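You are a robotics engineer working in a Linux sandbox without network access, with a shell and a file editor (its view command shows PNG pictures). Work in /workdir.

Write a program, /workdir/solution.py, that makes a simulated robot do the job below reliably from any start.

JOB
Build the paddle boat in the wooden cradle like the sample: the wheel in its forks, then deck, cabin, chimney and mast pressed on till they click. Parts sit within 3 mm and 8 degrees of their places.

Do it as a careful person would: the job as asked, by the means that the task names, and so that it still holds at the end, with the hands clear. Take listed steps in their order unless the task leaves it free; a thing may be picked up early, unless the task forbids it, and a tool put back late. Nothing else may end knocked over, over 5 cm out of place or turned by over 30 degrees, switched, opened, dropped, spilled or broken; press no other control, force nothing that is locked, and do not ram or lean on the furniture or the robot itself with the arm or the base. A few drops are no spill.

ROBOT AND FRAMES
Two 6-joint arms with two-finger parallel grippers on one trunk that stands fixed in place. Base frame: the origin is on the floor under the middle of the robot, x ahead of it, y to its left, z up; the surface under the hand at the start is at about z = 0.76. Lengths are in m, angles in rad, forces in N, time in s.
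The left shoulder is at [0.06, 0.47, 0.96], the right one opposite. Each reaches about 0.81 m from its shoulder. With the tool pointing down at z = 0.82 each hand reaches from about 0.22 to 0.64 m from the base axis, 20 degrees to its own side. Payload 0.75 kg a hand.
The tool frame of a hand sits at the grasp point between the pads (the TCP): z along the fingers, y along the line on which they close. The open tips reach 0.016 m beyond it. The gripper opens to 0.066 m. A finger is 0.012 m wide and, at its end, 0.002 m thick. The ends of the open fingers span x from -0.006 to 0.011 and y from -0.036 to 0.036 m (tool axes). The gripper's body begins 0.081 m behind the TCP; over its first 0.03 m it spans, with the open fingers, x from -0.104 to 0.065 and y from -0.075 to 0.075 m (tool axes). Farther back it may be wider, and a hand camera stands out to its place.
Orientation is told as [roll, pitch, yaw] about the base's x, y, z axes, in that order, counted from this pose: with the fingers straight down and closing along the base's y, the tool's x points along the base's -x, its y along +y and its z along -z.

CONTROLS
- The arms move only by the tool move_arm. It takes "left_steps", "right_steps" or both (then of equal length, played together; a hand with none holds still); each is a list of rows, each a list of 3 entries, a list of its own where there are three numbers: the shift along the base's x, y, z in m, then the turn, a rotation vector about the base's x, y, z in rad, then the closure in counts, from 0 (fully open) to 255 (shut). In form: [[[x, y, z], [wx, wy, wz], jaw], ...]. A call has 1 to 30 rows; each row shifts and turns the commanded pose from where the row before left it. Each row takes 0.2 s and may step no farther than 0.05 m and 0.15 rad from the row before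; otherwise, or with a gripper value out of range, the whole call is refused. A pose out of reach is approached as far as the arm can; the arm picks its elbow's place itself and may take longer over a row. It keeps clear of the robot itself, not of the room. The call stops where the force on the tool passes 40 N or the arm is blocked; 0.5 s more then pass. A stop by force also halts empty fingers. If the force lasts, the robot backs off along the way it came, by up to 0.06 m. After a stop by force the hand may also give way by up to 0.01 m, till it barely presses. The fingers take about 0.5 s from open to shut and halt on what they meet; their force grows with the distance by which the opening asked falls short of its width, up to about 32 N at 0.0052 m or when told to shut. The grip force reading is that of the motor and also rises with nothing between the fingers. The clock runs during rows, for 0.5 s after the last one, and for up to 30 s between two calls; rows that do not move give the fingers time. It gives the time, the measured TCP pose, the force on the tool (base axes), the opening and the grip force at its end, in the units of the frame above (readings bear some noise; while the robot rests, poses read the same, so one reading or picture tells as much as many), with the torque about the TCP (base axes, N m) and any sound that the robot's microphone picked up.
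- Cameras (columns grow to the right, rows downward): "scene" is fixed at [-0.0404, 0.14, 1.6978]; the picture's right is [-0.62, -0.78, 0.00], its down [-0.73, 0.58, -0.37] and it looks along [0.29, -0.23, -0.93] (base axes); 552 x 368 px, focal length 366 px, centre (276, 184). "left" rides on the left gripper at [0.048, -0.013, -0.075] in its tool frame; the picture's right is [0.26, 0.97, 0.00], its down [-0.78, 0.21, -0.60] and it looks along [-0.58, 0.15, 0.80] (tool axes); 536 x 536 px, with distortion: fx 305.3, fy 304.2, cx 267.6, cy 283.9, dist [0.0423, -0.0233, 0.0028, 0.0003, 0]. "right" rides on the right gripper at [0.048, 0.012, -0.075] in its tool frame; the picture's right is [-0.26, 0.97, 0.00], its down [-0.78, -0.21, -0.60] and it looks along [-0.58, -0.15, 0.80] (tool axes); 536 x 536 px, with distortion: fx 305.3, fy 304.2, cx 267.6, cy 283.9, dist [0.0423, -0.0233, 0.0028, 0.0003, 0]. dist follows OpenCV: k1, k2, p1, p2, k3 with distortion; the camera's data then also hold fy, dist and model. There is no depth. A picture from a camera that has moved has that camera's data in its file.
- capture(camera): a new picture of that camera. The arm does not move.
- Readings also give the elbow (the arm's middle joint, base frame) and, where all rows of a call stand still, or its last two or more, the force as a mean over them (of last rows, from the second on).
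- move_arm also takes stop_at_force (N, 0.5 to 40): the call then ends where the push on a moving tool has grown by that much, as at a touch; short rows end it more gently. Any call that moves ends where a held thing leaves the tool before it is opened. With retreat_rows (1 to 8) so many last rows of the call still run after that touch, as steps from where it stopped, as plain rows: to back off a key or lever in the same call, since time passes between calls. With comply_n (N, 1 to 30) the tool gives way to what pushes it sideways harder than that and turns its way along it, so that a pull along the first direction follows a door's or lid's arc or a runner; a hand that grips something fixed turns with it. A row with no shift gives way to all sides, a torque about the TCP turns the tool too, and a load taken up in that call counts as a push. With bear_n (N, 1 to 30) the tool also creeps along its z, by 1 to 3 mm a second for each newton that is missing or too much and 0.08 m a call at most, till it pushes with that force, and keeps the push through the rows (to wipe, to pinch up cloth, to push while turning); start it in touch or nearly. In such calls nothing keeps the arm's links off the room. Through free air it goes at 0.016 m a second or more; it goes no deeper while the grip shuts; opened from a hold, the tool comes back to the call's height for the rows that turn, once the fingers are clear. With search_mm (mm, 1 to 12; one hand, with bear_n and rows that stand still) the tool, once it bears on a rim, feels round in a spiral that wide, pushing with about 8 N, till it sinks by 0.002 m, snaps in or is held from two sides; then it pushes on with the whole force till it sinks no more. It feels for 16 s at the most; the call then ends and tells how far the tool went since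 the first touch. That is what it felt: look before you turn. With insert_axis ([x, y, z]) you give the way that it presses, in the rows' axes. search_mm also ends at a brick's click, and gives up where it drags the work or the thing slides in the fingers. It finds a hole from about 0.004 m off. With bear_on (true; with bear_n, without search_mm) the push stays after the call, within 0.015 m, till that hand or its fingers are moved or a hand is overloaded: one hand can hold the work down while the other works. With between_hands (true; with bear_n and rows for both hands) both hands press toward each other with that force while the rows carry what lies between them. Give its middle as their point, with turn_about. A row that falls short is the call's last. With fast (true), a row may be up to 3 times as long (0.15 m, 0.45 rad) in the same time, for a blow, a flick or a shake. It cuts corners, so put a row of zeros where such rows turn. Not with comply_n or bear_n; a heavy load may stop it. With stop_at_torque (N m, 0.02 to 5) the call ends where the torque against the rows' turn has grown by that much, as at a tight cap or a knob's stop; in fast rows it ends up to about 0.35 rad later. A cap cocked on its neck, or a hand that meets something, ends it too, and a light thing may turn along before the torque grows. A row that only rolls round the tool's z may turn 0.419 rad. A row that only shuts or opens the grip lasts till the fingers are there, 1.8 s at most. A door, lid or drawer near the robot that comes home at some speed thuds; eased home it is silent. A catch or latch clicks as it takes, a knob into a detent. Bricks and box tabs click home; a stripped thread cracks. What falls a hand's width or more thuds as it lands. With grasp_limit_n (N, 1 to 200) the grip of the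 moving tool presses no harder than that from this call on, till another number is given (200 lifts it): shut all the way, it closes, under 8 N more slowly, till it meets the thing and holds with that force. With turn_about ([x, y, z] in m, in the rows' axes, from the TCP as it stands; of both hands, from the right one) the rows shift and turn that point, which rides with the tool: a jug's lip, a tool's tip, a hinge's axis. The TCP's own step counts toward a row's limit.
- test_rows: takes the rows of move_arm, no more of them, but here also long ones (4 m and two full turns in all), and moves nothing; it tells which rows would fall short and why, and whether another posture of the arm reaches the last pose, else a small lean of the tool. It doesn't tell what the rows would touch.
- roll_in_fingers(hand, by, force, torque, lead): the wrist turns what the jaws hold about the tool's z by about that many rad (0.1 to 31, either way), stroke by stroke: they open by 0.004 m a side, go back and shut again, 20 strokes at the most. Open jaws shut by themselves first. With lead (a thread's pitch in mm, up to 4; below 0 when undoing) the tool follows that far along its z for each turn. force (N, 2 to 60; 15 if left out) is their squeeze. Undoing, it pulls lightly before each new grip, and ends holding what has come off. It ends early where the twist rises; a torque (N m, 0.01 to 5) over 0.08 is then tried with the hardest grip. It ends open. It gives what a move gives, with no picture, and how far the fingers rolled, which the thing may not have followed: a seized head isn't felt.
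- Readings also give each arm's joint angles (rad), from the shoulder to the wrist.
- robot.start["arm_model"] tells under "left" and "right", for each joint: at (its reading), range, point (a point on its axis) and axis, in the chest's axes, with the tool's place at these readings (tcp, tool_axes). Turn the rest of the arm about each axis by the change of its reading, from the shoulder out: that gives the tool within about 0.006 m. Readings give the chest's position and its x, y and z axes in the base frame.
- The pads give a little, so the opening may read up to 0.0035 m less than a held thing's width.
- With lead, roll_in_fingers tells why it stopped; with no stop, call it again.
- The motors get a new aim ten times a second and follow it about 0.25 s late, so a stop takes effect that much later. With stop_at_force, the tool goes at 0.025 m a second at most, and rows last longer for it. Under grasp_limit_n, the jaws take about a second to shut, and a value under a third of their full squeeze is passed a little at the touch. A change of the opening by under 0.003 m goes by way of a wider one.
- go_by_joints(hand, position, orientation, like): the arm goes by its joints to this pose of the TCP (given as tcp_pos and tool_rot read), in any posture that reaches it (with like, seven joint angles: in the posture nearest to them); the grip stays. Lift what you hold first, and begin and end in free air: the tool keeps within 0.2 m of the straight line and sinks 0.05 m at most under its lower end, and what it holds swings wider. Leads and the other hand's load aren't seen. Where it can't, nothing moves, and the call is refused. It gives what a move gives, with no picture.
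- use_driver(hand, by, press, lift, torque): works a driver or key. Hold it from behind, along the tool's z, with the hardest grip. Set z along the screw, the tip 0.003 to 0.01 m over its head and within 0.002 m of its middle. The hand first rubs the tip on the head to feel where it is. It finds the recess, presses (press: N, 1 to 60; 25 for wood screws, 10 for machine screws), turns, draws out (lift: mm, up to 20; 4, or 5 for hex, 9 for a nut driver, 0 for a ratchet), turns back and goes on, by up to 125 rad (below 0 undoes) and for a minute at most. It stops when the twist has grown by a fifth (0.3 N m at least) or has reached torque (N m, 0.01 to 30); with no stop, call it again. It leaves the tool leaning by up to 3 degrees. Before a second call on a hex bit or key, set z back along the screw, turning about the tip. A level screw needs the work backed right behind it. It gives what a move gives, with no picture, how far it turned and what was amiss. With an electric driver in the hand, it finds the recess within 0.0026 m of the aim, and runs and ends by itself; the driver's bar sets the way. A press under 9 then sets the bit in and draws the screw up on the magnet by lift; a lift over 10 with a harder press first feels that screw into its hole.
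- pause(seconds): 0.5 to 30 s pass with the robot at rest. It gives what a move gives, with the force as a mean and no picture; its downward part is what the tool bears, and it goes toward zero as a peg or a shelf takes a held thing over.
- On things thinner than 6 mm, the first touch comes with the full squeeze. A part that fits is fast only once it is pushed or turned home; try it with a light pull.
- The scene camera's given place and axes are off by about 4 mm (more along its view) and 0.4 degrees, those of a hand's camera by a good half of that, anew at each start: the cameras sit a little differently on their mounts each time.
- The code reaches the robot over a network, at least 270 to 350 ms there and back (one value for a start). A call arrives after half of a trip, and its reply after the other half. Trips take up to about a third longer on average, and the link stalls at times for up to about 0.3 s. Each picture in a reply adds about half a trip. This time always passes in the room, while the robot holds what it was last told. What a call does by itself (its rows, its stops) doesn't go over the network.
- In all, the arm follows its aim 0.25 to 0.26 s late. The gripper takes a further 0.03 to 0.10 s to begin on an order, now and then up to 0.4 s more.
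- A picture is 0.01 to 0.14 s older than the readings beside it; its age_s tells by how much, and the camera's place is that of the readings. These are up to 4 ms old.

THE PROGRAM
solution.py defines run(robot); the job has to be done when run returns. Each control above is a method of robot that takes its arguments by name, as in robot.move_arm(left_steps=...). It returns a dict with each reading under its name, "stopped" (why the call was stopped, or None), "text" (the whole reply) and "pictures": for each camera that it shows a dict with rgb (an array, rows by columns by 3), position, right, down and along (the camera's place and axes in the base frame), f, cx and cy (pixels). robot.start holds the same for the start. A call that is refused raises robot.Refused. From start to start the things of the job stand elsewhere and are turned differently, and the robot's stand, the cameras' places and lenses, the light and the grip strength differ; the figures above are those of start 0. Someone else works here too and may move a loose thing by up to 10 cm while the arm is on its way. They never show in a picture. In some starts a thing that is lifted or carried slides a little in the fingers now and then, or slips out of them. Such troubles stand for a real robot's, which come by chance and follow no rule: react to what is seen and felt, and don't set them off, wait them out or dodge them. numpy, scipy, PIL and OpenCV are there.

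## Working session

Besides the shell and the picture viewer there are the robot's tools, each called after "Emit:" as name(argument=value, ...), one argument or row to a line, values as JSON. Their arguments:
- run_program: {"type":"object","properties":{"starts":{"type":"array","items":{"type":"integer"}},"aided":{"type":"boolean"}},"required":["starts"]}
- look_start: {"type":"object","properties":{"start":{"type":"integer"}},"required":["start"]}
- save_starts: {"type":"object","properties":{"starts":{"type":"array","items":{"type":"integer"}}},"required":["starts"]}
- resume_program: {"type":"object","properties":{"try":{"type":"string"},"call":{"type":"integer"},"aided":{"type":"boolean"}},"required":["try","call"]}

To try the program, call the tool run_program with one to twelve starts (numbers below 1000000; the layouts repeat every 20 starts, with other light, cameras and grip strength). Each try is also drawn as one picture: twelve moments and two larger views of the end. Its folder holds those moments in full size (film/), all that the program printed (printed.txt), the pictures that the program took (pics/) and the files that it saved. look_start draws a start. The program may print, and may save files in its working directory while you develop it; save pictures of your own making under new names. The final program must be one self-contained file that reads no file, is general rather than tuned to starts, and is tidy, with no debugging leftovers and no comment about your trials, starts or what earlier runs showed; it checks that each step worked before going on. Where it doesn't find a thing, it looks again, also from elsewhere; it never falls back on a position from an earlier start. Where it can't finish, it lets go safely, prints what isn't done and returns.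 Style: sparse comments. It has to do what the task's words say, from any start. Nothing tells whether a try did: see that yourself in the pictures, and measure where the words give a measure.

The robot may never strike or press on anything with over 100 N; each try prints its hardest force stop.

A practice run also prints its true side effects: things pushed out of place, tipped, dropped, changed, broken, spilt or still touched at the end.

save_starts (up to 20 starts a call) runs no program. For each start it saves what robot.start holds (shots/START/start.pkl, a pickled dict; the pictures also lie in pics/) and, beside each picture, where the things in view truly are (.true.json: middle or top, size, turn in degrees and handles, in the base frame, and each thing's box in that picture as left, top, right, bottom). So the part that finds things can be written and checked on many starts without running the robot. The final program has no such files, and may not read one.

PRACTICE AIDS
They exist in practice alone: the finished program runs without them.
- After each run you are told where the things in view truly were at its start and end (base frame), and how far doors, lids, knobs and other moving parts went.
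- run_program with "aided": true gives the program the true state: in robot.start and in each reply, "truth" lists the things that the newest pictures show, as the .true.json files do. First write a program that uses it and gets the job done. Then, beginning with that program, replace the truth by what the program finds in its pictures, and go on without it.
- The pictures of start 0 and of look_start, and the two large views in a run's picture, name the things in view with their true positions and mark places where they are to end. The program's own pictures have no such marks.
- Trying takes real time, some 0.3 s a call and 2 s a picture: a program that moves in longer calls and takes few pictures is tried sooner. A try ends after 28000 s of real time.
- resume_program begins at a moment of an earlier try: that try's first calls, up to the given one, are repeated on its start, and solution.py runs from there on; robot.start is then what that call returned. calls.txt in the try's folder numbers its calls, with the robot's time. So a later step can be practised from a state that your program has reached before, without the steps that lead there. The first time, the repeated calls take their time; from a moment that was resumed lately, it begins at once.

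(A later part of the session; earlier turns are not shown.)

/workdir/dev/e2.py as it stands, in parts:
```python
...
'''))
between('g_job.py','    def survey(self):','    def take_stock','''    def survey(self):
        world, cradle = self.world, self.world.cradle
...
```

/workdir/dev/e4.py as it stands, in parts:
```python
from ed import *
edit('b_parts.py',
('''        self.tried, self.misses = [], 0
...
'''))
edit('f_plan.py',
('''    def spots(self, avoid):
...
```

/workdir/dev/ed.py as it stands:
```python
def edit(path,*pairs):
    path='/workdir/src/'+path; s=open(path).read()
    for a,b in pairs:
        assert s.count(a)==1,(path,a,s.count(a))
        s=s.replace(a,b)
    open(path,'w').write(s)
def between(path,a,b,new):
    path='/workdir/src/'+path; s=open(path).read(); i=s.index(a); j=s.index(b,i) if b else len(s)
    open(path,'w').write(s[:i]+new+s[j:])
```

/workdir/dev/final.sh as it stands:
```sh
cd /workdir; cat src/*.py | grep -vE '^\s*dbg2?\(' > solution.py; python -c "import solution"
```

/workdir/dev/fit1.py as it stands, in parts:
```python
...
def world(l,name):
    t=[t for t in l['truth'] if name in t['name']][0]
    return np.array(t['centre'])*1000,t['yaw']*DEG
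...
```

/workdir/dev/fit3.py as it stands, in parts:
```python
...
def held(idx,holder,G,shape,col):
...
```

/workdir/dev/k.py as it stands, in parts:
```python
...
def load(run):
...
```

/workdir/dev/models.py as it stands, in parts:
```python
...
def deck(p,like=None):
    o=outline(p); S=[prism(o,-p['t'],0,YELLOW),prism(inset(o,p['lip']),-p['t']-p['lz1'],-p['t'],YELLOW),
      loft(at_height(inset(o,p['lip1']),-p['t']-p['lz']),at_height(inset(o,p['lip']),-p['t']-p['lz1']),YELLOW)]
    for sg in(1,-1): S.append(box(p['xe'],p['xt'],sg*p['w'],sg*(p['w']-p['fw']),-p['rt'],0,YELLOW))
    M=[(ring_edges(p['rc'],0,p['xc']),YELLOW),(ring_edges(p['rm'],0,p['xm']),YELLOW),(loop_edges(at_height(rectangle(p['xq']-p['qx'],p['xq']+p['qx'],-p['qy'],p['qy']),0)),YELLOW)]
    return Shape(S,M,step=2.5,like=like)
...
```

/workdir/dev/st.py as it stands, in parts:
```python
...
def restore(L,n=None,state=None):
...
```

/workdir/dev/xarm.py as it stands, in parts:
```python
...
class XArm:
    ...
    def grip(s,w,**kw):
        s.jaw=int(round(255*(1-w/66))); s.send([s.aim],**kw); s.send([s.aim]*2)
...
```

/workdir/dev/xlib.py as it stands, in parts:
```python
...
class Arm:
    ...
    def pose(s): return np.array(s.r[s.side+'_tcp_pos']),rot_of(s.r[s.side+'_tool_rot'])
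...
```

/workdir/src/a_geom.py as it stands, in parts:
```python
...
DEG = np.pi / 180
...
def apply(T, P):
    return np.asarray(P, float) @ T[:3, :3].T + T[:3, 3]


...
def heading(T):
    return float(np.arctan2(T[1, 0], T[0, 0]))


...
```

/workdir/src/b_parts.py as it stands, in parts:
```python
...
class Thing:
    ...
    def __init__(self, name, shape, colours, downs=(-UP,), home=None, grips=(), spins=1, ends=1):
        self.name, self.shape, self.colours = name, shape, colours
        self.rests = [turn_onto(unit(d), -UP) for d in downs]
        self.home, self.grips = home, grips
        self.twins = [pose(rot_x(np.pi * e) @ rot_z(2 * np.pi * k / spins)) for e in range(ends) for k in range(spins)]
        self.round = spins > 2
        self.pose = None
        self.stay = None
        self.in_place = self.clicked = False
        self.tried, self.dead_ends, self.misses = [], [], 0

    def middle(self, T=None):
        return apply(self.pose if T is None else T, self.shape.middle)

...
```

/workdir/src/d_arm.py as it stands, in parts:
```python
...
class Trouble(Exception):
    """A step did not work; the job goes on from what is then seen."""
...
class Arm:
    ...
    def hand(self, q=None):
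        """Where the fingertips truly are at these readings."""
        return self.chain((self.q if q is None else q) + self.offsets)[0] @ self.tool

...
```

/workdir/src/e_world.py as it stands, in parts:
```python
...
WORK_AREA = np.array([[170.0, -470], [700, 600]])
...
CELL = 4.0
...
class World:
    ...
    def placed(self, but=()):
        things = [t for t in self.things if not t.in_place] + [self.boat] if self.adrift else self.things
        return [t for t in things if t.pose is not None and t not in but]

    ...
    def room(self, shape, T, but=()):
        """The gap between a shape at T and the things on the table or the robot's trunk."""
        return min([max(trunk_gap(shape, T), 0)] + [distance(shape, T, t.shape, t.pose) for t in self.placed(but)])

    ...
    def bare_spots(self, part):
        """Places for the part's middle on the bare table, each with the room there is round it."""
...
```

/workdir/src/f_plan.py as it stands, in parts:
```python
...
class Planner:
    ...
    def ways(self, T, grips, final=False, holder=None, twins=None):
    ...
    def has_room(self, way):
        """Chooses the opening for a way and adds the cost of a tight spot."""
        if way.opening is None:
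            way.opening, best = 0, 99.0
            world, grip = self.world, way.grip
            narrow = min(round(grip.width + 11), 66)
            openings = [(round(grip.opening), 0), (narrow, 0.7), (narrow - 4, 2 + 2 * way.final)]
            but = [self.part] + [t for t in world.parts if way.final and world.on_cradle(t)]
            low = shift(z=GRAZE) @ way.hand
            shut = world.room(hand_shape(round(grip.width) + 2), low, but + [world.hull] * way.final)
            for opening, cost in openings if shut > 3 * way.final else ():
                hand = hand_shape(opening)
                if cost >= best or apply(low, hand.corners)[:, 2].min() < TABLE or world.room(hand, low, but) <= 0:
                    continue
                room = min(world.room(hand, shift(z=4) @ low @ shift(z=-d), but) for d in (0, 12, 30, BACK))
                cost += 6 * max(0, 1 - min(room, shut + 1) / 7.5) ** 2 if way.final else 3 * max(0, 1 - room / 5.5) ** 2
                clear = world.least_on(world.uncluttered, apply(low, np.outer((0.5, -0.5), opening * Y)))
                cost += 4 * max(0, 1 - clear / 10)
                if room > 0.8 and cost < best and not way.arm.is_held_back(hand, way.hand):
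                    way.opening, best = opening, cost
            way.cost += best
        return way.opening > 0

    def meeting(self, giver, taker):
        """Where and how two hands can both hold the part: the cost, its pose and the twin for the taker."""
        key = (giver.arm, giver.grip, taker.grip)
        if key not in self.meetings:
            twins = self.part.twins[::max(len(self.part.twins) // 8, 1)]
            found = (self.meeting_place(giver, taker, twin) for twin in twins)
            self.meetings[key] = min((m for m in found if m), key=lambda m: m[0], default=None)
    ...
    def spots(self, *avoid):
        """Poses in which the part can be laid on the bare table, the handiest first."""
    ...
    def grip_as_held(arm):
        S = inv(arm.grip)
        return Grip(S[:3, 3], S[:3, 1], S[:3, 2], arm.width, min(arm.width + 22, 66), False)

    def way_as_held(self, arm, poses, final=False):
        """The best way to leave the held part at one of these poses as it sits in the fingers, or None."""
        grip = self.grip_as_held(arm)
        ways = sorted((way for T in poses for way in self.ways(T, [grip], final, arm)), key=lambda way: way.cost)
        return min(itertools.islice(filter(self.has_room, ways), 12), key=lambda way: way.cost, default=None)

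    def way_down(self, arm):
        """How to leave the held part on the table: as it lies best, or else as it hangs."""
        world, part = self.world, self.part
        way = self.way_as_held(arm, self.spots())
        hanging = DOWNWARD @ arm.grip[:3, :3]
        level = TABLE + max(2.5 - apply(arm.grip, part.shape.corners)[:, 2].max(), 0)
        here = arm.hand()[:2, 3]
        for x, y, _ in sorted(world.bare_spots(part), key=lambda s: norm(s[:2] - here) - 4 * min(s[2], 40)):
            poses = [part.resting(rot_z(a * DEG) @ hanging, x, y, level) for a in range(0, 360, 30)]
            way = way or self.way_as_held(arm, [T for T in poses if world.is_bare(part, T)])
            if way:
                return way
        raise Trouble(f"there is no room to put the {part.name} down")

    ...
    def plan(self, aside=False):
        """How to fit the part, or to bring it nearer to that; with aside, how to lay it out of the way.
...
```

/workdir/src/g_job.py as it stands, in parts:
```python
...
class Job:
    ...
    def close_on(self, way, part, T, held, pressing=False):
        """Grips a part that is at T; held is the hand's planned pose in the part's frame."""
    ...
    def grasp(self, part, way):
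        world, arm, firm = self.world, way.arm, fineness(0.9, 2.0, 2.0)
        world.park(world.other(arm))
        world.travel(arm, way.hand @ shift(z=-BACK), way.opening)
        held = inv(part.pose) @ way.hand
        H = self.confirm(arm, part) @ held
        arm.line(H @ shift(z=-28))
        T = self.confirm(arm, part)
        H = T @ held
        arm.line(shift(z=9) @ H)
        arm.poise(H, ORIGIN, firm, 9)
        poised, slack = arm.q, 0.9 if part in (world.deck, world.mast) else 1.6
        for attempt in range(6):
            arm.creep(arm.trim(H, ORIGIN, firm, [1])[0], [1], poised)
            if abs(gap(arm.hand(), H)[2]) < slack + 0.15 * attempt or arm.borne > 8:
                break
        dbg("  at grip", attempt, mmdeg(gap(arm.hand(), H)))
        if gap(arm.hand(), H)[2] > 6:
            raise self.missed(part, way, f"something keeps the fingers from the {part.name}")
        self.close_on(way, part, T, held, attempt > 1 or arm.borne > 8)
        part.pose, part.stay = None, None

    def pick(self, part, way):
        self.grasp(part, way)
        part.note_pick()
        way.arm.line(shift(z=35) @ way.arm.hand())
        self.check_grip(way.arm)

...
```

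```bash
cd /workdir/dev; grep -vE "chimney|cabin" /tmp/mc1.txt /tmp/mc2.txt | cut -c14- | awk '{print $1,$2,$(NF-5),$(NF-3),$NF}' | tr '\n' ';'; cat > t2.py <<'E'
from st import *
L=pickle.load(open('/workdir/runs/074_start9138/log.pkl','rb'))
job=restore(L,44); W=job.world; part=W.deck; arm=job.arms[1]
P=Planner(W,part)
print(arm.held.name, np.round(arm.hand()[:3,2],2), len(W.bare_spots(part)), len(P.spots()))
for T in P.spots(): 
    w=P.ways(T,[P.grip_as_held(arm)],False,arm)
    print(part.middle(T)[:2],round(heading(T)/DEG),len(w),[P.has_room(x) for x in w])
im=np.clip(W.table*4,0,255).astype(np.uint8); im=cv2.cvtColor(im,cv2.COLOR_GRAY2BGR); im[...,2]=np.maximum(im[...,2],(W.uncluttered>0)*80)
for t in W.placed():
    for c in (apply(t.pose,t.shape.spots)[:,:2]-WORK_AREA[0])/CELL: im[int(c[0]),int(c[1])]=(0,255,0)
cv2.imwrite('/workdir/pics/z.png',cv2.resize(im,None,fx=4,fy=4,interpolation=0))
E
python t2.py; sed -n '/wheel left/,/deck sits/p;/wheel right/,/deck sits/p' ../runs/074_start9126/dbg.txt | cut -c1-120; grep -B5 -A6 "heard pop" ../runs/074_start91{26,38}/dbg.txt -h | cut -c1-120
```

```text
9100 deck 0 True 2.3;9100 deck 0 True 1.7;9101 mast 32 None 2.0;9101 mast 82 None 2.0;9101 mast 162 None 2.5;9109 deck 41 None 1.1;9109 deck 47 None 1.2;9109 deck 28 None 1.0;9109 deck 18 None 1.0;9109 deck 42 None 1.1;9109 deck 29 None 1.1;9125 deck 13 None 1.3;9125 deck 17 None 0.9;9125 deck 14 None 0.8;9125 deck 20 None 0.9;9125 deck 17 None 0.8;9129 deck 40 None 1.0;9131 hull 22 None 1.3;9131 deck 9 None 0.8;9131 deck 34 None 0.9;9131 deck 45 None 0.8;9131 deck 46 None 1.0;9131 deck 33 None 0.9;deck [ 0.06  0.17 -0.98] 72 3
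[420. 305.] 90 0 []
[420. 305.] -60 0 []
[395. 355.] -30 0 []
[95/35] wheel left left True 0.3
[103/37]   at grip 0 [ 1.3 -1.2  1.2  0.1 -0.1  0.2]
[108/39]   look 5.55
[111/40]   look 0.55
[112/40]   down [ 1.2 -0.7  3.5] [-4.9, 8.5, 6.3] 4
[113/40]   down [ 1.2 -0.8  3.5] [-1.6, 3.1, 0.7] 8
[114/40]   down [ 1.  -0.3  3.4] [-3.5, 5.0, 5.4] 12
[115/41]   seen [ 0.9 -0.3  3.7 81.4 -1.   0. ]
[120/43]   wheel sits [ 1.8 -0.8  2.1 -0.3  0.8  0.1] 0.83 snaps 0 pops 0
[120/43] !! the wheel does not sit in its place
[125/45]   seat [ 1.8 -0.5  1.9 -0.3 -2.6  0.4] 0.82 505
[135/49] deck right right True 0.9
[143/51]   at grip 0 [ 0.   0.7 -0.  -0.4  0.   0. ]
[150/54]   slid [ 1.7 -0.1  2.1  0.  -6.7  0.4] 0.96
[150/54]   look 5.3
[154/55]   look 2.03
[156/56]   look 0.5
[157/56]   down [-0.1  0.2  1. ] [-5.6, -6.8, 4.5] 4
[158/56]   down [-0.1  0.2  1.3] [-10.7, -14.5, -1.0] 8
[159/56]   heard snap
[159/56]   down [ 0.2  0.3 -0.6] [4.5, 6.2, 3.7] 12
[164/58]   seat [-0.5 -1.1  0.  -0.9  0.1  0.4] 0.91 677
[164/58]   deck sits [-0.1 -0.   0.1  0.1  0.   0. ] 0.95 snaps 1 pops 0
[195/66]   down [-0.4 -0.6  3. ] [0.5, -0.7, -0.4] 8
[196/66]   down [-0.9 -1.3  2.6] [5.0, 8.5, 1.2] 12
[197/66]   down [-1.1 -1.5  2. ] [5.9, 6.9, 4.9] 17
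[198/66]   heard snap
[198/66]   down [-1.2 -1.5  1.4] [3.8, 4.8, 5.2] 23
[199/66]   heard pop
[203/68]   seat [ 0.5 -0.2  1.  -0.3  0.   0.1] 0.88 754
[203/68]   cabin sits [ -0.3   0.    0.1   1.   -0.1 179.6] 0.91 snaps 2 pops 1
[208/69]   fingertips on cabin [-0.3  0.2  1.2] 3.0
[209/69]   thumb 4 [-0.2  0.4  1.2] 1.7
[210/69]   thumb 8 [-0.6 -0.3 -0.2] 9.0
[211/69]   thumb 12 [-0.6 -0.4 -0.2] 10.4
--
[157/55]   look 1.39
[158/55]   down [ 0.6 -0.   1.3] [-1.7, -5.6, 6.2] 4
[159/55]   down [ 0.6 -0.   1.3] [3.0, 4.3, 4.6] 8
[160/55]   heard snap
[160/55]   down [ 0.6 -0.3  1. ] [2.3, 4.1, 6.4] 12
[161/55]   heard pop
[165/57]   seat [-0.9 -0.7  1.3 -0.9  0.2  0.1] 0.83 738
[165/57]   deck sits [ 0.  -0.   0.1  0.  -0.  -0. ] 0.93 snaps 1 pops 1
[172/58]   fingertips on deck [ 1.6 -2.  -0. ] 5.4
[173/58]   thumb 4 [ 1.4 -3.5  0.5] -0.1
[174/58]   thumb 8 [ 1.5 -3.6  0.5] 3.1
[175/58]   heard snap
```

View /workdir/pics/z.png

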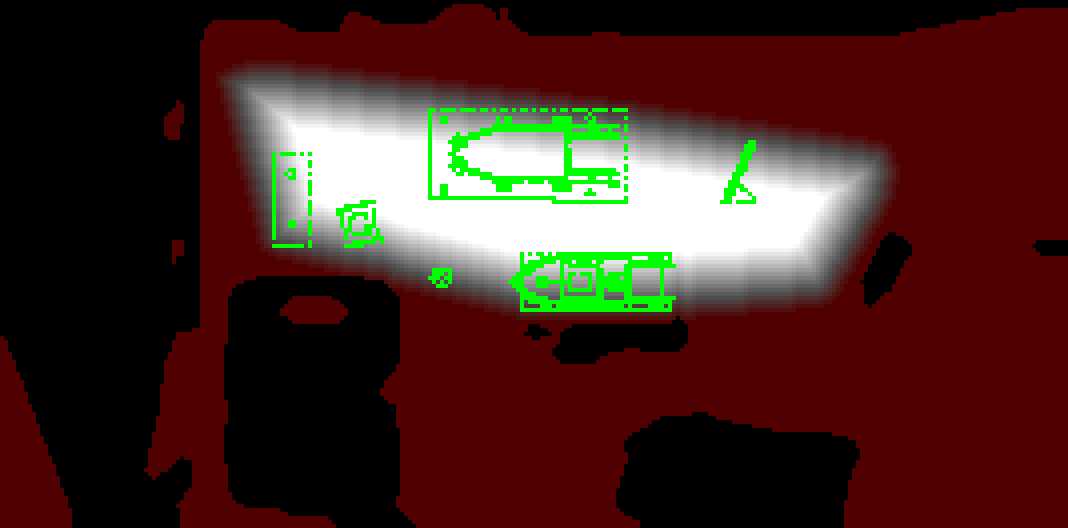

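```bash
cd /workdir/dev; python - <<'E'
from ed import *
edit('f_plan.py',
('''"""How to leave the held part on the table: as it lies best, or else as it hangs."""''','''"""How to leave the held part on the table: as it lies best, as it hangs, or else where it came from."""'''),
("""            if way:
                return way
        raise Trouble(f"there is no room to put the {part.name} down")
""","""            if way:
                return way
        if world.room(part.shape, part.taken_from, [part]) > 0:
            way = self.way_as_held(arm, [part.taken_from])
        if way is None:
            raise Trouble(f"there is no room to put the {part.name} down")
        return way
"""))
edit('g_job.py',
("""        self.close_on(way, part, T, held, attempt > 1 or arm.borne > 8)
        part.pose, part.stay = None, None
""","""        self.close_on(way, part, T, held, attempt > 1 or arm.borne > 8)
        part.pose, part.stay, part.taken_from = None, None, T
"""))
edit('b_parts.py',
("""        self.pose = None
        self.stay = None
        self.in_place""","""        self.pose = self.stay = self.taken_from = None
        self.in_place"""))
E
grep -n "\.held = \|\.held, \|held = part" ../src/*.py; sed -n '/def grow_boat/,/^    def [a-z_]*(self/p;/def shed/,/^    def [a-z_]*(self/p' ../src/e_world.py; cat > t2.py <<'E'
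from st import *
L=pickle.load(open('/workdir/runs/074_start9138/log.pkl','rb'))
T0=restore(L,43).world.deck.pose
job=restore(L,44); W=job.world; part=W.deck; arm=job.arms[1]; part.taken_from=T0
w=Planner(W,part).way_down(arm); print(w.pose[:3,3],w.cost,w.opening)
L=pickle.load(open('/workdir/runs/074_start9131/log.pkl','rb'))
job=restore(L,66); W=job.world; p=Planner(W,W.cabin).plan(); print(p.pick.arm.side,p.pick.hand[:3,2:].T,p.pick.grip.width,p.cost)
E
python t2.py
```

```text
../src/d_arm.py:80:        self.held = self.grip = self.taken = None
../src/e_world.py:390:        part, hand = arm.held, arm.hand(views[0].q)
../src/g_job.py:137:        arm.held = part
../src/g_job.py:169:        part, T = arm.held, arm.hand() @ arm.grip
../src/g_job.py:170:        part.pose, arm.held = T, None
../src/g_job.py:199:        world, part, taker = self.world, giver.held, way.arm
../src/g_job.py:229:        giver.held = None
../src/g_job.py:324:        world, part, link = self.world, arm.held, self.link
../src/g_job.py:364:        world, part, lead = self.world, arm.held, ORIGIN
../src/g_job.py:600:                part.pose, arm.held = shift(z=TABLE + 15 - part.middle(T)[2]) @ T, None
    def grow_boat(self, T):
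        """Makes one thing of the parts that are fitted; it is at about T."""
        firm = [p for p in self.parts if p.in_place and p is not self.wheel]
        self.boat = Thing("hull", joined([(p.shape, p.home) for p in firm]), [p.colours[0] for p in firm],
                          home=np.eye(4), grips=boat_grips())
        self.boat.in_place = True
        self.settle_boat(T)

    def settle_boat(self, T=None):
    def shed(self):
        """Takes it that the part fitted last has come off the boat, which is out of its place."""
        last = [part for part in self.parts if part.in_place][-1]
        last.in_place, last.clicked, last.pose, self.boat = False, False, None, None
        if last is not self.hull:
            self.grow_boat(self.cradle.pose)
            self.boat.in_place, self.boat.pose, self.boat.stay = False, None, None

    def seated(self, views):
[ 272.82 -168.85  774.08] 0.4853557759795449 65
left [[  0.29  -0.49  -0.82]
 [606.84  67.22 782.53]] 36.0 7.012939187979663
```

```bash
cd /workdir; sh dev/final.sh; grep -c dbg solution.py; awk 'length>120' solution.py; python -m pyflakes solution.py 2>&1 | head; grep -nE "open\(|pickle|truth|\.npy|\.json" solution.py; grep -nE "^\s*#|  # " solution.py; cp solution.py keep/final075.py; rm -rf keep/src075; cp -r src keep/src075
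```

```text
0
python3.13: No module named pyflakes
16:# ---------------------------------------------------------------- poses
123:# ---------------------------------------------------------------- shapes
322:# ---------------------------------------------------------------- the things
325:# hue, its spread below and above, least saturation
330:# The boat's frame: x towards the bow, origin in the middle of the hull's bottom.
562:# ---------------------------------------------------------------- pictures
908:# ---------------------------------------------------------------- the arms
913:# A joint comes to rest short of its command by its play, and gives way to the arm's weight.
920:# The robot's own trunk: the slab that the arms stand on, and their feet.
1133:            # The wrist makes up for the swing of the arm, so that the fingers stay over their place.
1226:# ---------------------------------------------------------------- what is where
1230:# How a part may have slipped in the fingers: down and aside in mm, and turned in degrees.
1233:# How the mast may have rolled about its axis, in degrees.
1235:# How the boat may ride on the cradle's posts: its roll and pitch in degrees.
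1286:    # -------- calibration
1369:    # -------- seeing
1593:            # Of fits that are about as good, the one with the least slip is the likeliest.
1623:    # -------- room
1782:# ---------------------------------------------------------------- which hand holds a part how
2076:# ---------------------------------------------------------------- the job
2078:# How far above its place a part begins to go in and is safely in, and how finely it is aimed (mm, tilt and turn).
2083:# Where shut fingertips press a part home, in its own frame.
2104:    # -------- finding things
2194:    # -------- taking and leaving
2323:    # -------- fitting
2437:                # While the hand bears on it, a part may still find its way and click.
2568:    # -------- the whole
2629:            # Sounds that come together are heard as one, so after a pop the count of clicks is not sure.
```

Emit:
run_program(
  starts=[9000,9001,9002,9003,9004,9005,9006,9007,9008,9009],
)

```text
start 9000: the program ran to its end; ended at 697 s after 267 calls; force stops 0; side effects: none; picture: runs/075_start9000/film.png
truly, at the start (base frame, m): red hull middle [0.299, 0.206, 0.774], turned 160.0 degrees; green paddle wheel middle [0.333, 0.11, 0.779], turned -103.0 degrees; yellow deck middle [0.279, -0.256, 0.766], turned -104.0 degrees; blue cabin middle [0.375, -0.176, 0.778], turned -107.0 degrees; orange chimney middle [0.363, -0.305, 0.782], turned 139.0 degrees; purple mast middle [0.349, -0.118, 0.774], turned 103.0 degrees; glued sample boat middle [0.452, 0.026, 0.817], turned -90.0 degrees; marker pen middle [0.505, 0.05, 0.769], turned -78.0 degrees; kitchen scale tare button middle [0.469, -0.305, 0.779], slid to -0.0 (shut 0.0, open 0.002); olive towel middle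 [0.645, 0.15, 0.781]; kitchen scale middle [0.555, -0.25, 0.769], turned -90.0 degrees; sealer timer middle [0.677, -0.166, 0.79], turned to -51.4 degrees (shut -120.0, open 120.0)
truly, at the end (base frame, m): red hull middle [0.325, -0.036, 0.784], turned -90.0 degrees; green paddle wheel middle [0.324, 0.027, 0.791], turned -89.0 degrees; yellow deck middle [0.325, -0.036, 0.798], turned -90.0 degrees; blue cabin middle [0.325, -0.047, 0.816], turned -89.0 degrees; orange chimney middle [0.325, -0.011, 0.82], turned -90.0 degrees; purple mast middle [0.325, -0.075, 0.831], turned 90.0 degrees; kitchen scale tare button middle [0.469, -0.305, 0.779], slid to -0.0 (shut 0.0, open 0.002); kitchen scale middle [0.555, -0.25, 0.769], turned -90.0 degrees
truly, parts that move: kitchen scale tare button slides from 0 (shut) to 2 (open) mm: -0 at the start, -0 to -0 on the way, -0 at the end; sealer timer turns from -120 (shut) to 120 (open) degrees: -51.4 at the start, -51.4 to -51.4 on the way, -51.4 at the end; sealer arm turns from -20 (shut) to 0 (open) degrees: -20 at the start, -20 to -20 on the way, -20 at the end
the deck is not where it was
The boat is built.

start 9001: the program ran to its end; ended at 774 s after 318 calls; force stops 0; side effects: none; picture: runs/075_start9001/film.png
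truly, at the start (base frame, m): red hull middle [0.393, 0.327, 0.774], turned -9.0 degrees; green paddle wheel middle [0.471, 0.204, 0.779], turned -105.0 degrees; yellow deck middle [0.415, -0.221, 0.766], turned 169.0 degrees; blue cabin middle [0.471, -0.088, 0.778], turned -14.0 degrees; orange chimney middle [0.582, -0.024, 0.782], turned -106.0 degrees; purple mast middle [0.438, 0.009, 0.774], turned -126.0 degrees; kitchen scale tare button middle [0.569, -0.205, 0.779], slid to -0.0 (shut 0.0, open 0.002); glued sample boat middle [0.552, 0.126, 0.817], turned -90.0 degrees; kitchen scale middle [0.655, -0.15, 0.769], turned -90.0 degrees; marker pen middle [0.605, 0.15, 0.769], turned -78.0 degrees
truly, at the end (base frame, m): red hull middle [0.425, 0.065, 0.784], turned -89.0 degrees; green paddle wheel middle [0.426, 0.128, 0.791], turned -89.0 degrees; yellow deck middle [0.425, 0.065, 0.798], turned -89.0 degrees; blue cabin middle [0.425, 0.054, 0.816], turned 91.0 degrees; orange chimney middle [0.425, 0.09, 0.82], turned -171.0 degrees; purple mast middle [0.426, 0.026, 0.831], turned 89.0 degrees; kitchen scale tare button middle [0.569, -0.205, 0.779], slid to -0.0 (shut 0.0, open 0.002); glued sample boat middle [0.552, 0.126, 0.817], turned -90.0 degrees
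truly, parts that move: kitchen scale tare button slides from 0 (shut) to 2 (open) mm: -0 at the start, -0 to -0 on the way, -0 at the end; sealer timer turns from -120 (shut) to 120 (open) degrees: -51.4 at the start, -51.4 to -51.4 on the way, -51.4 at the end; sealer arm turns from -20 (shut) to 0 (open) degrees: -20 at the start, -20 to -20 on the way, -20 at the end
The boat is built.

start 9002: the program ran to its end; ended at 600 s after 249 calls; force stops 0; side effects: none; picture: runs/075_start9002/film.png
truly, at the start (base frame, m): red hull middle [0.36, 0.297, 0.774], turned -84.0 degrees; green paddle wheel middle [0.457, 0.207, 0.779], turned -70.0 degrees; yellow deck middle [0.34, -0.164, 0.766], turned -93.0 degrees; blue cabin middle [0.435, -0.24, 0.778], turned 68.0 degrees; orange chimney middle [0.424, -0.074, 0.782], turned -146.0 degrees; purple mast middle [0.436, -0.153, 0.764], turned -70.0 degrees; glued sample boat middle [0.552, 0.126, 0.817], turned -90.0 degrees; kitchen scale tare button middle [0.569, -0.205, 0.779], slid to -0.0 (shut 0.0, open 0.002); marker pen middle [0.605, 0.15, 0.769], turned -78.0 degrees; kitchen scale middle [0.655, -0.15, 0.769], turned -90.0 degrees
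truly, at the end (base frame, m): red hull middle [0.424, 0.065, 0.784], turned -90.0 degrees; green paddle wheel middle [0.423, 0.128, 0.791], turned -90.0 degrees; yellow deck middle [0.424, 0.065, 0.798], turned -90.0 degrees; blue cabin middle [0.424, 0.054, 0.816], turned 90.0 degrees; orange chimney middle [0.425, 0.09, 0.82], turned -170.0 degrees; purple mast middle [0.424, 0.026, 0.831], turned 90.0 degrees; kitchen scale tare button middle [0.569, -0.205, 0.779], slid to -0.0 (shut 0.0, open 0.002); glued sample boat middle [0.552, 0.126, 0.817], turned -90.0 degrees
truly, parts that move: kitchen scale tare button slides from 0 (shut) to 2 (open) mm: -0 at the start, -0 to -0 on the way, -0 at the end; sealer timer turns from -120 (shut) to 120 (open) degrees: -51.4 at the start, -51.4 to -51.4 on the way, -51.4 at the end
The boat is built.

start 9003: the program ran to its end; ended at 727 s after 288 calls; force stops 0; side effects: none; picture: runs/075_start9003/film.png
truly, at the start (base frame, m): red hull middle [0.369, 0.31, 0.774], turned 168.0 degrees; green paddle wheel middle [0.32, 0.146, 0.779], turned -71.0 degrees; yellow deck middle [0.285, -0.199, 0.766], turned -90.0 degrees; blue cabin middle [0.399, -0.274, 0.778], turned 35.0 degrees; orange chimney middle [0.369, 0.055, 0.792], turned -83.0 degrees; purple mast middle [0.428, -0.016, 0.77], turned 0.0 degrees; glued sample boat middle [0.502, 0.076, 0.817], turned -90.0 degrees; kitchen scale tare button middle [0.519, -0.255, 0.779], slid to -0.0 (shut 0.0, open 0.002); kitchen scale middle [0.605, -0.2, 0.769], turned -90.0 degrees; marker pen middle [0.555, 0.1, 0.769], turned -78.0 degrees; olive towel middle [0.695, 0.2, 0.781]; sealer timer middle [0.727, -0.116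, 0.79], turned to -51.4 degrees (shut -120.0, open 120.0)
truly, at the end (base frame, m): red hull middle [0.375, 0.013, 0.784], turned -90.0 degrees; green paddle wheel middle [0.374, 0.076, 0.791], turned -90.0 degrees; yellow deck middle [0.375, 0.013, 0.798], turned -90.0 degrees; blue cabin middle [0.375, 0.003, 0.816], turned 90.0 degrees; orange chimney middle [0.375, 0.039, 0.82], turned 155.0 degrees; purple mast middle [0.375, -0.025, 0.831], turned 90.0 degrees; kitchen scale tare button middle [0.519, -0.255, 0.779], slid to -0.0 (shut 0.0, open 0.002); kitchen scale middle [0.605, -0.2, 0.769], turned -90.0 degrees; glued sample boat middle [0.502, 0.076, 0.817], turned -90.0 degrees
truly, parts that move: kitchen scale tare button slides from 0 (shut) to 2 (open) mm: -0 at the start, -0 to -0 on the way, -0 at the end; sealer timer turns from -120 (shut) to 120 (open) degrees: -51.4 at the start, -51.4 to -51.4 on the way, -51.4 at the end; tool cupboard door turns from 0 (shut) to 108 (open) degrees: 0 at the start, 0 to 0 on the way, 0 at the end; second stock drawer slides from 0 (shut) to 475 (open) mm: 0 at the start, 0 to 0 on the way, 0 at the end; sealer arm turns from -20 (shut) to 0 (open) degrees: -20 at the start, -20 to -20 on the way, -20 at the end
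The boat is built.

start 9004: the program ran to its end; ended at 804 s after 327 calls; force stops 0; side effects: none; picture: runs/075_start9004/film.png
truly, at the start (base frame, m): red hull middle [0.337, 0.387, 0.774], turned -60.0 degrees; green paddle wheel middle [0.423, 0.248, 0.779], turned -90.0 degrees; yellow deck middle [0.372, -0.047, 0.766], turned 23.0 degrees; blue cabin middle [0.478, 0.054, 0.778], turned 74.0 degrees; orange chimney middle [0.309, -0.148, 0.782], turned -84.0 degrees; purple mast middle [0.376, 0.074, 0.774], turned -41.0 degrees; glued sample boat middle [0.502, 0.176, 0.817], turned -90.0 degrees; marker pen middle [0.555, 0.2, 0.769], turned -78.0 degrees; kitchen scale tare button middle [0.519, -0.155, 0.779], slid to -0.0 (shut 0.0, open 0.002); olive towel middle [0.695, 0.3, 0.781]; kitchen scale middle [0.605, -0.1, 0.769], turned -90.0 degrees; power bank middle [0.784, 0.33, 0.768], turned -90.0 degrees
truly, at the end (base frame, m): red hull middle [0.376, 0.115, 0.784], turned -90.0 degrees; green paddle wheel middle [0.376, 0.178, 0.791], turned -90.0 degrees; yellow deck middle [0.376, 0.115, 0.798], turned -90.0 degrees; blue cabin middle [0.376, 0.104, 0.816], turned 91.0 degrees; orange chimney middle [0.376, 0.14, 0.82], turned -103.0 degrees; purple mast middle [0.376, 0.076, 0.831], turned 88.0 degrees; glued sample boat middle [0.502, 0.176, 0.817], turned -90.0 degrees; kitchen scale tare button middle [0.519, -0.155, 0.779], slid to -0.0 (shut 0.0, open 0.002); marker pen middle [0.555, 0.2, 0.769], turned -78.0 degrees
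truly, parts that move: kitchen scale tare button slides from 0 (shut) to 2 (open) mm: -0 at the start, -0 to -0 on the way, -0 at the end; sealer timer turns from -120 (shut) to 120 (open) degrees: -51.4 at the start, -51.4 to -51.4 on the way, -51.4 at the end; tool cupboard door turns from 0 (shut) to 108 (open) degrees: 0 at the start, 0 to 0 on the way, 0 at the end; top stock drawer slides from 0 (shut) to 475 (open) mm: 0 at the start, 0 to 0 on the way, 0 at the end; second stock drawer slides from 0 (shut) to 475 (open) mm: 0 at the start, 0 to 0 on the way, 0 at the end; sealer arm turns from -20 (shut) to 0 (open) degrees: -20 at the start, -20 to -20 on the way, -20 at the end
The boat is built.

start 9005: the program ran to its end; ended at 700 s after 279 calls; force stops 0; side effects: none; picture: runs/075_start9005/film.png
truly, at the start (base frame, m): red hull middle [0.43, 0.239, 0.774], turned -51.0 degrees; green paddle wheel middle [0.38, 0.11, 0.779], turned -90.0 degrees; yellow deck middle [0.252, -0.272, 0.766], turned -95.0 degrees; blue cabin middle [0.377, -0.337, 0.778], turned 45.0 degrees; orange chimney middle [0.254, 0.033, 0.782], turned 158.0 degrees; purple mast middle [0.359, -0.1, 0.772], turned 36.0 degrees; kitchen scale tare button middle [0.469, -0.305, 0.779], slid to -0.0 (shut 0.0, open 0.002); glued sample boat middle [0.452, 0.026, 0.817], turned -90.0 degrees; kitchen scale middle [0.555, -0.25, 0.769], turned -90.0 degrees; marker pen middle [0.505, 0.05, 0.769], turned -78.0 degrees; sealer timer middle [0.677, -0.167, 0.79], turned to -51.4 degrees (shut -120.0, open 120.0); olive towel middle [0.645, 0.149, 0.781]
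truly, at the end (base frame, m): red hull middle [0.325, -0.037, 0.784], turned -90.0 degrees; green paddle wheel middle [0.326, 0.027, 0.791], turned -90.0 degrees; yellow deck middle [0.325, -0.037, 0.798], turned -90.0 degrees; blue cabin middle [0.325, -0.047, 0.816], turned 90.0 degrees; orange chimney middle [0.325, -0.011, 0.82], turned 140.0 degrees; purple mast middle [0.325, -0.075, 0.831], turned 91.0 degrees; kitchen scale tare button middle [0.469, -0.305, 0.779], slid to -0.0 (shut 0.0, open 0.002); kitchen scale middle [0.555, -0.25, 0.769], turned -90.0 degrees
truly, parts that move: kitchen scale tare button slides from 0 (shut) to 2 (open) mm: -0 at the start, -0 to -0 on the way, -0 at the end; sealer timer turns from -120 (shut) to 120 (open) degrees: -51.4 at the start, -51.4 to -51.4 on the way, -51.4 at the end; sealer arm turns from -20 (shut) to 0 (open) degrees: -20 at the start, -20 to -20 on the way, -20 at the end
The boat is built.

start 9006: the program ran to its end; ended at 955 s after 412 calls; force stops 0; side effects: none; picture: runs/075_start9006/film.png
truly, at the start (base frame, m): red hull middle [0.355, 0.258, 0.774], turned 20.0 degrees; green paddle wheel middle [0.409, 0.104, 0.779], turned -128.0 degrees; yellow deck middle [0.307, -0.251, 0.766], turned -101.0 degrees; blue cabin middle [0.526, -0.115, 0.778], turned -55.0 degrees; orange chimney middle [0.462, -0.193, 0.782], turned 91.0 degrees; purple mast middle [0.405, -0.159, 0.768], turned -19.0 degrees; kitchen scale tare button middle [0.519, -0.305, 0.779], slid to -0.0 (shut 0.0, open 0.002); glued sample boat middle [0.502, 0.026, 0.817], turned -90.0 degrees; kitchen scale middle [0.605, -0.25, 0.769], turned -90.0 degrees; marker pen middle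 [0.555, 0.05, 0.769], turned -78.0 degrees; sealer timer middle [0.727, -0.167, 0.79], turned to -51.4 degrees (shut -120.0, open 120.0); olive towel middle [0.695, 0.149, 0.781]
truly, at the end (base frame, m): red hull middle [0.374, -0.035, 0.784], turned -90.0 degrees; green paddle wheel middle [0.374, 0.029, 0.791], turned -90.0 degrees; yellow deck middle [0.374, -0.035, 0.798], turned -91.0 degrees; blue cabin middle [0.374, -0.045, 0.816], turned -91.0 degrees; orange chimney middle [0.375, -0.009, 0.82], turned 135.0 degrees; purple mast middle [0.373, -0.073, 0.831], turned 92.0 degrees; kitchen scale tare button middle [0.519, -0.305, 0.779], slid to -0.0 (shut 0.0, open 0.002); kitchen scale middle [0.605, -0.25, 0.769], turned -90.0 degrees
truly, parts that move: kitchen scale tare button slides from 0 (shut) to 2 (open) mm: -0 at the start, -0 to -0 on the way, -0 at the end; sealer timer turns from -120 (shut) to 120 (open) degrees: -51.4 at the start, -51.4 to -51.4 on the way, -51.4 at the end; tool cupboard door turns from 0 (shut) to 108 (open) degrees: 0 at the start, 0 to 0 on the way, 0 at the end; top stock drawer slides from 0 (shut) to 475 (open) mm: 0 at the start, 0 to 0 on the way, 0 at the end; second stock drawer slides from 0 (shut) to 475 (open) mm: 0 at the start, 0 to 0 on the way, 0 at the end
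the deck is not where it was
All parts sit in their places, but not all of them were heard to click.

start 9007: the program ran to its end; ended at 928 s after 404 calls; force stops 0; side effects: none; picture: runs/075_start9007/film.png
truly, at the start (base frame, m): red hull middle [0.475, 0.382, 0.774], turned 8.0 degrees; green paddle wheel middle [0.342, 0.257, 0.779], turned -90.0 degrees; yellow deck middle [0.327, -0.102, 0.766], turned -95.0 degrees; blue cabin middle [0.441, 0.058, 0.778], turned 80.0 degrees; orange chimney middle [0.43, -0.008, 0.782], turned -51.0 degrees; purple mast middle [0.432, -0.181, 0.764], turned -58.0 degrees; glued sample boat middle [0.502, 0.176, 0.817], turned -90.0 degrees; kitchen scale tare button middle [0.519, -0.155, 0.779], slid to -0.0 (shut 0.0, open 0.002); marker pen middle [0.555, 0.2, 0.769], turned -78.0 degrees; kitchen scale middle [0.605, -0.1, 0.769], turned -90.0 degrees
truly, at the end (base frame, m): red hull middle [0.375, 0.115, 0.784], turned -90.0 degrees; green paddle wheel middle [0.374, 0.178, 0.791], turned -90.0 degrees; yellow deck middle [0.375, 0.115, 0.798], turned -90.0 degrees; blue cabin middle [0.375, 0.105, 0.816], turned 90.0 degrees; orange chimney middle [0.375, 0.141, 0.82], turned -97.0 degrees; purple mast middle [0.375, 0.077, 0.831], turned 90.0 degrees; glued sample boat middle [0.502, 0.176, 0.817], turned -90.0 degrees; kitchen scale tare button middle [0.519, -0.155, 0.779], slid to -0.0 (shut 0.0, open 0.002); marker pen middle [0.555, 0.2, 0.769], turned -78.0 degrees
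truly, parts that move: kitchen scale tare button slides from 0 (shut) to 2 (open) mm: -0 at the start, -0 to -0 on the way, -0 at the end; sealer timer turns from -120 (shut) to 120 (open) degrees: -51.4 at the start, -51.4 to -51.4 on the way, -51.4 at the end; sealer arm turns from -20 (shut) to 0 (open) degrees: -20 at the start, -20 to -20 on the way, -20 at the end
the hull is not where it was
The boat is built.

start 9008: the program ran to its end; ended at 697 s after 283 calls; force stops 0; side effects: none; picture: runs/075_start9008/film.png
truly, at the start (base frame, m): red hull middle [0.462, 0.225, 0.774], turned -179.0 degrees; green paddle wheel middle [0.377, 0.148, 0.779], turned -85.0 degrees; yellow deck middle [0.259, -0.205, 0.766], turned -93.0 degrees; blue cabin middle [0.403, -0.073, 0.778], turned 151.0 degrees; orange chimney middle [0.46, -0.062, 0.782], turned 66.0 degrees; purple mast middle [0.36, -0.127, 0.764], turned 119.0 degrees; glued sample boat middle [0.452, 0.076, 0.817], turned -90.0 degrees; kitchen scale tare button middle [0.469, -0.255, 0.779], slid to -0.0 (shut 0.0, open 0.002); marker pen middle [0.505, 0.1, 0.769], turned -78.0 degrees; kitchen scale middle [0.555, -0.2, 0.769], turned -90.0 degrees; olive towel middle [0.645, 0.2, 0.781]; sealer timer middle [0.677, -0.116, 0.79], turned to -51.4 degrees (shut -120.0, open 120.0)
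truly, at the end (base frame, m): red hull middle [0.326, 0.014, 0.784], turned -90.0 degrees; green paddle wheel middle [0.327, 0.077, 0.791], turned -90.0 degrees; yellow deck middle [0.326, 0.014, 0.798], turned -90.0 degrees; blue cabin middle [0.326, 0.004, 0.816], turned -90.0 degrees; orange chimney middle [0.326, 0.04, 0.82], turned 110.0 degrees; purple mast middle [0.325, -0.024, 0.831], turned 90.0 degrees; kitchen scale tare button middle [0.469, -0.255, 0.779], slid to -0.0 (shut 0.0, open 0.002); kitchen scale middle [0.555, -0.2, 0.769], turned -90.0 degrees; glued sample boat middle [0.452, 0.076, 0.817], turned -90.0 degrees; marker pen middle [0.505, 0.1, 0.769], turned -78.0 degrees
truly, parts that move: kitchen scale tare button slides from 0 (shut) to 2 (open) mm: -0 at the start, -0 to -0 on the way, -0 at the end; sealer timer turns from -120 (shut) to 120 (open) degrees: -51.4 at the start, -51.4 to -51.4 on the way, -51.4 at the end; sealer arm turns from -20 (shut) to 0 (open) degrees: -20 at the start, -20 to -20 on the way, -20 at the end
the chimney cannot be fitted as it sits in the fingers
The boat is built.

start 9009: the program ran to its end; ended at 813 s after 320 calls; force stops 0; side effects: none; picture: runs/075_start9009/film.png
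truly, at the start (base frame, m): red hull middle [0.374, 0.258, 0.774], turned 154.0 degrees; green paddle wheel middle [0.353, 0.109, 0.779], turned -86.0 degrees; yellow deck middle [0.265, -0.251, 0.766], turned -90.0 degrees; blue cabin middle [0.391, -0.205, 0.778], turned 46.0 degrees; orange chimney middle [0.342, -0.154, 0.769], turned -140.0 degrees; purple mast middle [0.322, -0.081, 0.774], turned 162.0 degrees; glued sample boat middle [0.452, 0.026, 0.817], turned -90.0 degrees; marker pen middle [0.505, 0.05, 0.769], turned -78.0 degrees; kitchen scale tare button middle [0.469, -0.305, 0.779], slid to -0.0 (shut 0.0, open 0.002); olive towel middle [0.645, 0.149, 0.781]; kitchen scale middle [0.555, -0.25, 0.769], turned -90.0 degrees; sealer timer middle [0.677, -0.167, 0.79], turned to -51.4 degrees (shut -120.0, open 120.0)
truly, at the end (base frame, m): red hull middle [0.325, -0.035, 0.784], turned -89.0 degrees; green paddle wheel middle [0.324, 0.028, 0.791], turned -89.0 degrees; yellow deck middle [0.325, -0.035, 0.798], turned -89.0 degrees; blue cabin middle [0.325, -0.046, 0.816], turned 90.0 degrees; orange chimney middle [0.325, -0.01, 0.82], turned 47.0 degrees; purple mast middle [0.326, -0.074, 0.831], turned 90.0 degrees; kitchen scale tare button middle [0.469, -0.305, 0.779], slid to -0.0 (shut 0.0, open 0.002); kitchen scale middle [0.555, -0.25, 0.769], turned -90.0 degrees
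truly, parts that move: kitchen scale tare button slides from 0 (shut) to 2 (open) mm: -0 at the start, -0 to -0 on the way, -0 at the end; sealer timer turns from -120 (shut) to 120 (open) degrees: -51.4 at the start, -51.4 to -51.4 on the way, -51.4 at the end; sealer arm turns from -20 (shut) to 0 (open) degrees: -20 at the start, -20 to -20 on the way, -20 at the end
the arm was stopped: stopped in row 23 (left hand): the held thing left the tool; the commanded pose is now the measured one
The boat is built.
```

```bash
cd /workdir/runs; grep -l "not all of them" */printed.txt; for d in $(grep -l "not all of them" */printed.txt | xargs -n1 dirname); do [ -f $d/dbg.txt ] && { echo == $d; grep -E "heard|sits|fingertips|^\[[0-9/]*\] [a-z]+ (left|right)" $d/dbg.txt | cut -c1-100 | tail -n +5; }; done | head -120; ls 075_start9006 075_start9006/film; ls 075_start9006/pics | tail -8; tail -3 075_start9006/calls.txt
```

```text
044_start4156/printed.txt
048_start5003/printed.txt
048_start5008/printed.txt
058_start6205/printed.txt
060_start7008/printed.txt
075_start9006/printed.txt
== 044_start4156
[103/38] deck left left True 2.0
[139/47]   deck sits [ 0.   0.5  2.7 -1.3  0.6 -0.7] 0.8 snaps 0 pops 0
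[143/48]   fingertips on deck [-0.3  1.1  1.9] 5.3
[154/50] cabin left left True 2.6
[183/57]   heard snap
[187/59]   cabin sits [-0.2 -0.5  0.2  0.9  0.2  0. ] 0.86 snaps 1 pops 0
[193/60]   fingertips on cabin [ 1.1 -1.   1. ] 2.3
[203/61]   fingertips on deck [ 1.3 -1.9  0.2] 6.8
[214/63] chimney left left True 0.1
[239/72]   heard snap
[246/74]   chimney sits [ -0.2  -0.1   0.4  -0.2   0.5 -15.4] 0.84 snaps 2 pops 0
[251/75]   fingertips on cabin [ 1.3 -0.1  0.8] 7.0
[262/76]   fingertips on deck [-0.4  1.   0.3] 3.7
[272/77]   fingertips on chimney [-0.3 -0.7  0.7] 3.9
[283/79] mast right left True 5.7
[320/89] mast right left True 7.8
[370/102]   heard snap
[376/104]   mast sits [-0.1  0.1  0.2  0.2  0.1  0. ] 0.95 snaps 3 pops 0
[380/105]   fingertips on cabin [1.  0.8 1.8] 7.6
[391/106]   fingertips on deck [-0.2  1.6  3.4] 2.1
[401/107]   fingertips on mast [0.3 1.1 0.3] 0.0
[410/108]   fingertips on chimney [-0.9 -0.4  0.7] 3.3
== 058_start6205
[111/40]   wheel sits [   0.6    0.4    0.9  131.9 -121.8    0.7] 0.8 snaps 0 pops 0
[120/44] deck right right True 1.8
[151/54]   deck sits [-0.9  0.7  1.7 -0.6  0.2  0.2] 0.91 snaps 0 pops 0
[155/55]   fingertips on deck [0.6 0.7 1. ] 3.2
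[156/55]   heard snap
[161/57] cabin right right True 0.0
[183/63]   heard snap
[188/65]   cabin sits [-0.1  0.2  0.2  1.5  0.2  0.1] 0.84 snaps 2 pops 0
[193/67] chimney right right True 0.3
[215/74]   heard snap
[221/76]   chimney sits [ 0.3 -0.1  0.5  0.1 -0.5 64. ] 0.88 snaps 3 pops 0
[225/78] mast right left True 7.5
[275/93]   heard snap
[281/95]   mast sits [ 0.  -0.   0.   0.1 -0.1 13.2] 0.95 snaps 4 pops 0
[296/99]   heard pop
[298/100]   heard pop
[304/103]   mast sits [-0.   0.2  0.1  0.6 -0.1  2.8] 0.92 snaps 4 pops 2
[308/104]   fingertips on mast [-0.8 -0.4 -0. ] 3.1
[312/104]   heard pop
[318/105]   fingertips on chimney [-0.7 -0.1  0.2] 5.1
[329/106]   fingertips on cabin [ 0.2 -2.3  2. ] 3.3
[339/107]   heard snap
[339/107]   fingertips on deck [1.4 1.5 2. ] 5.7
[346/108]   fingertips on mast [0.4 1.3 0.5] 3.8
[351/108]   heard pop
[356/109]   fingertips on chimney [-0.  -0.9  0.3] 3.3
[366/110]   fingertips on cabin [0.1 0.1 2.4] 5.1
[376/111]   heard snap
[376/111]   fingertips on deck [0.9 1.5 2.1] 5.8
[381/112]   fingertips on mast [-0.3  0.   0.7] 3.6
[385/112]   heard pop
[390/113]   fingertips on chimney [ 0.7 -0.8  1.2] 3.5
[400/114]   fingertips on cabin [-0.3  0.1  1.9] 5.5
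[411/115]   heard snap
[411/115]   fingertips on deck [0.7 1.4 1.9] 6.1
[417/116]   fingertips on mast [-0.1  0.3  1.3] 2.8
[427/117]   fingertips on chimney [-0.5 -0.3  0.5] 2.4
[437/118]   fingertips on cabin [ 0.5 -0.1  2.1] 6.7
[447/119]   fingertips on deck [0.5 1.2 2. ] 4.5
075_start9006:
calls.txt
film
film.png
pics
printed.txt
solution.py

075_start9006/film:
00_0s.png
01_20s.png
02_70s.png
03_103s.png
04_160s.png
05_235s.png
06_299s.png
07_410s.png
08_508s.png
09_634s.png
10_881s.png
11_955s.png
435_right.json
435_right.png
445_left.json
445_left.png
457_right.json
457_right.png
459_right.json
459_right.png
410 945.9 s move_arm
411 946.2 s capture
412 954.7 s move_arm
```

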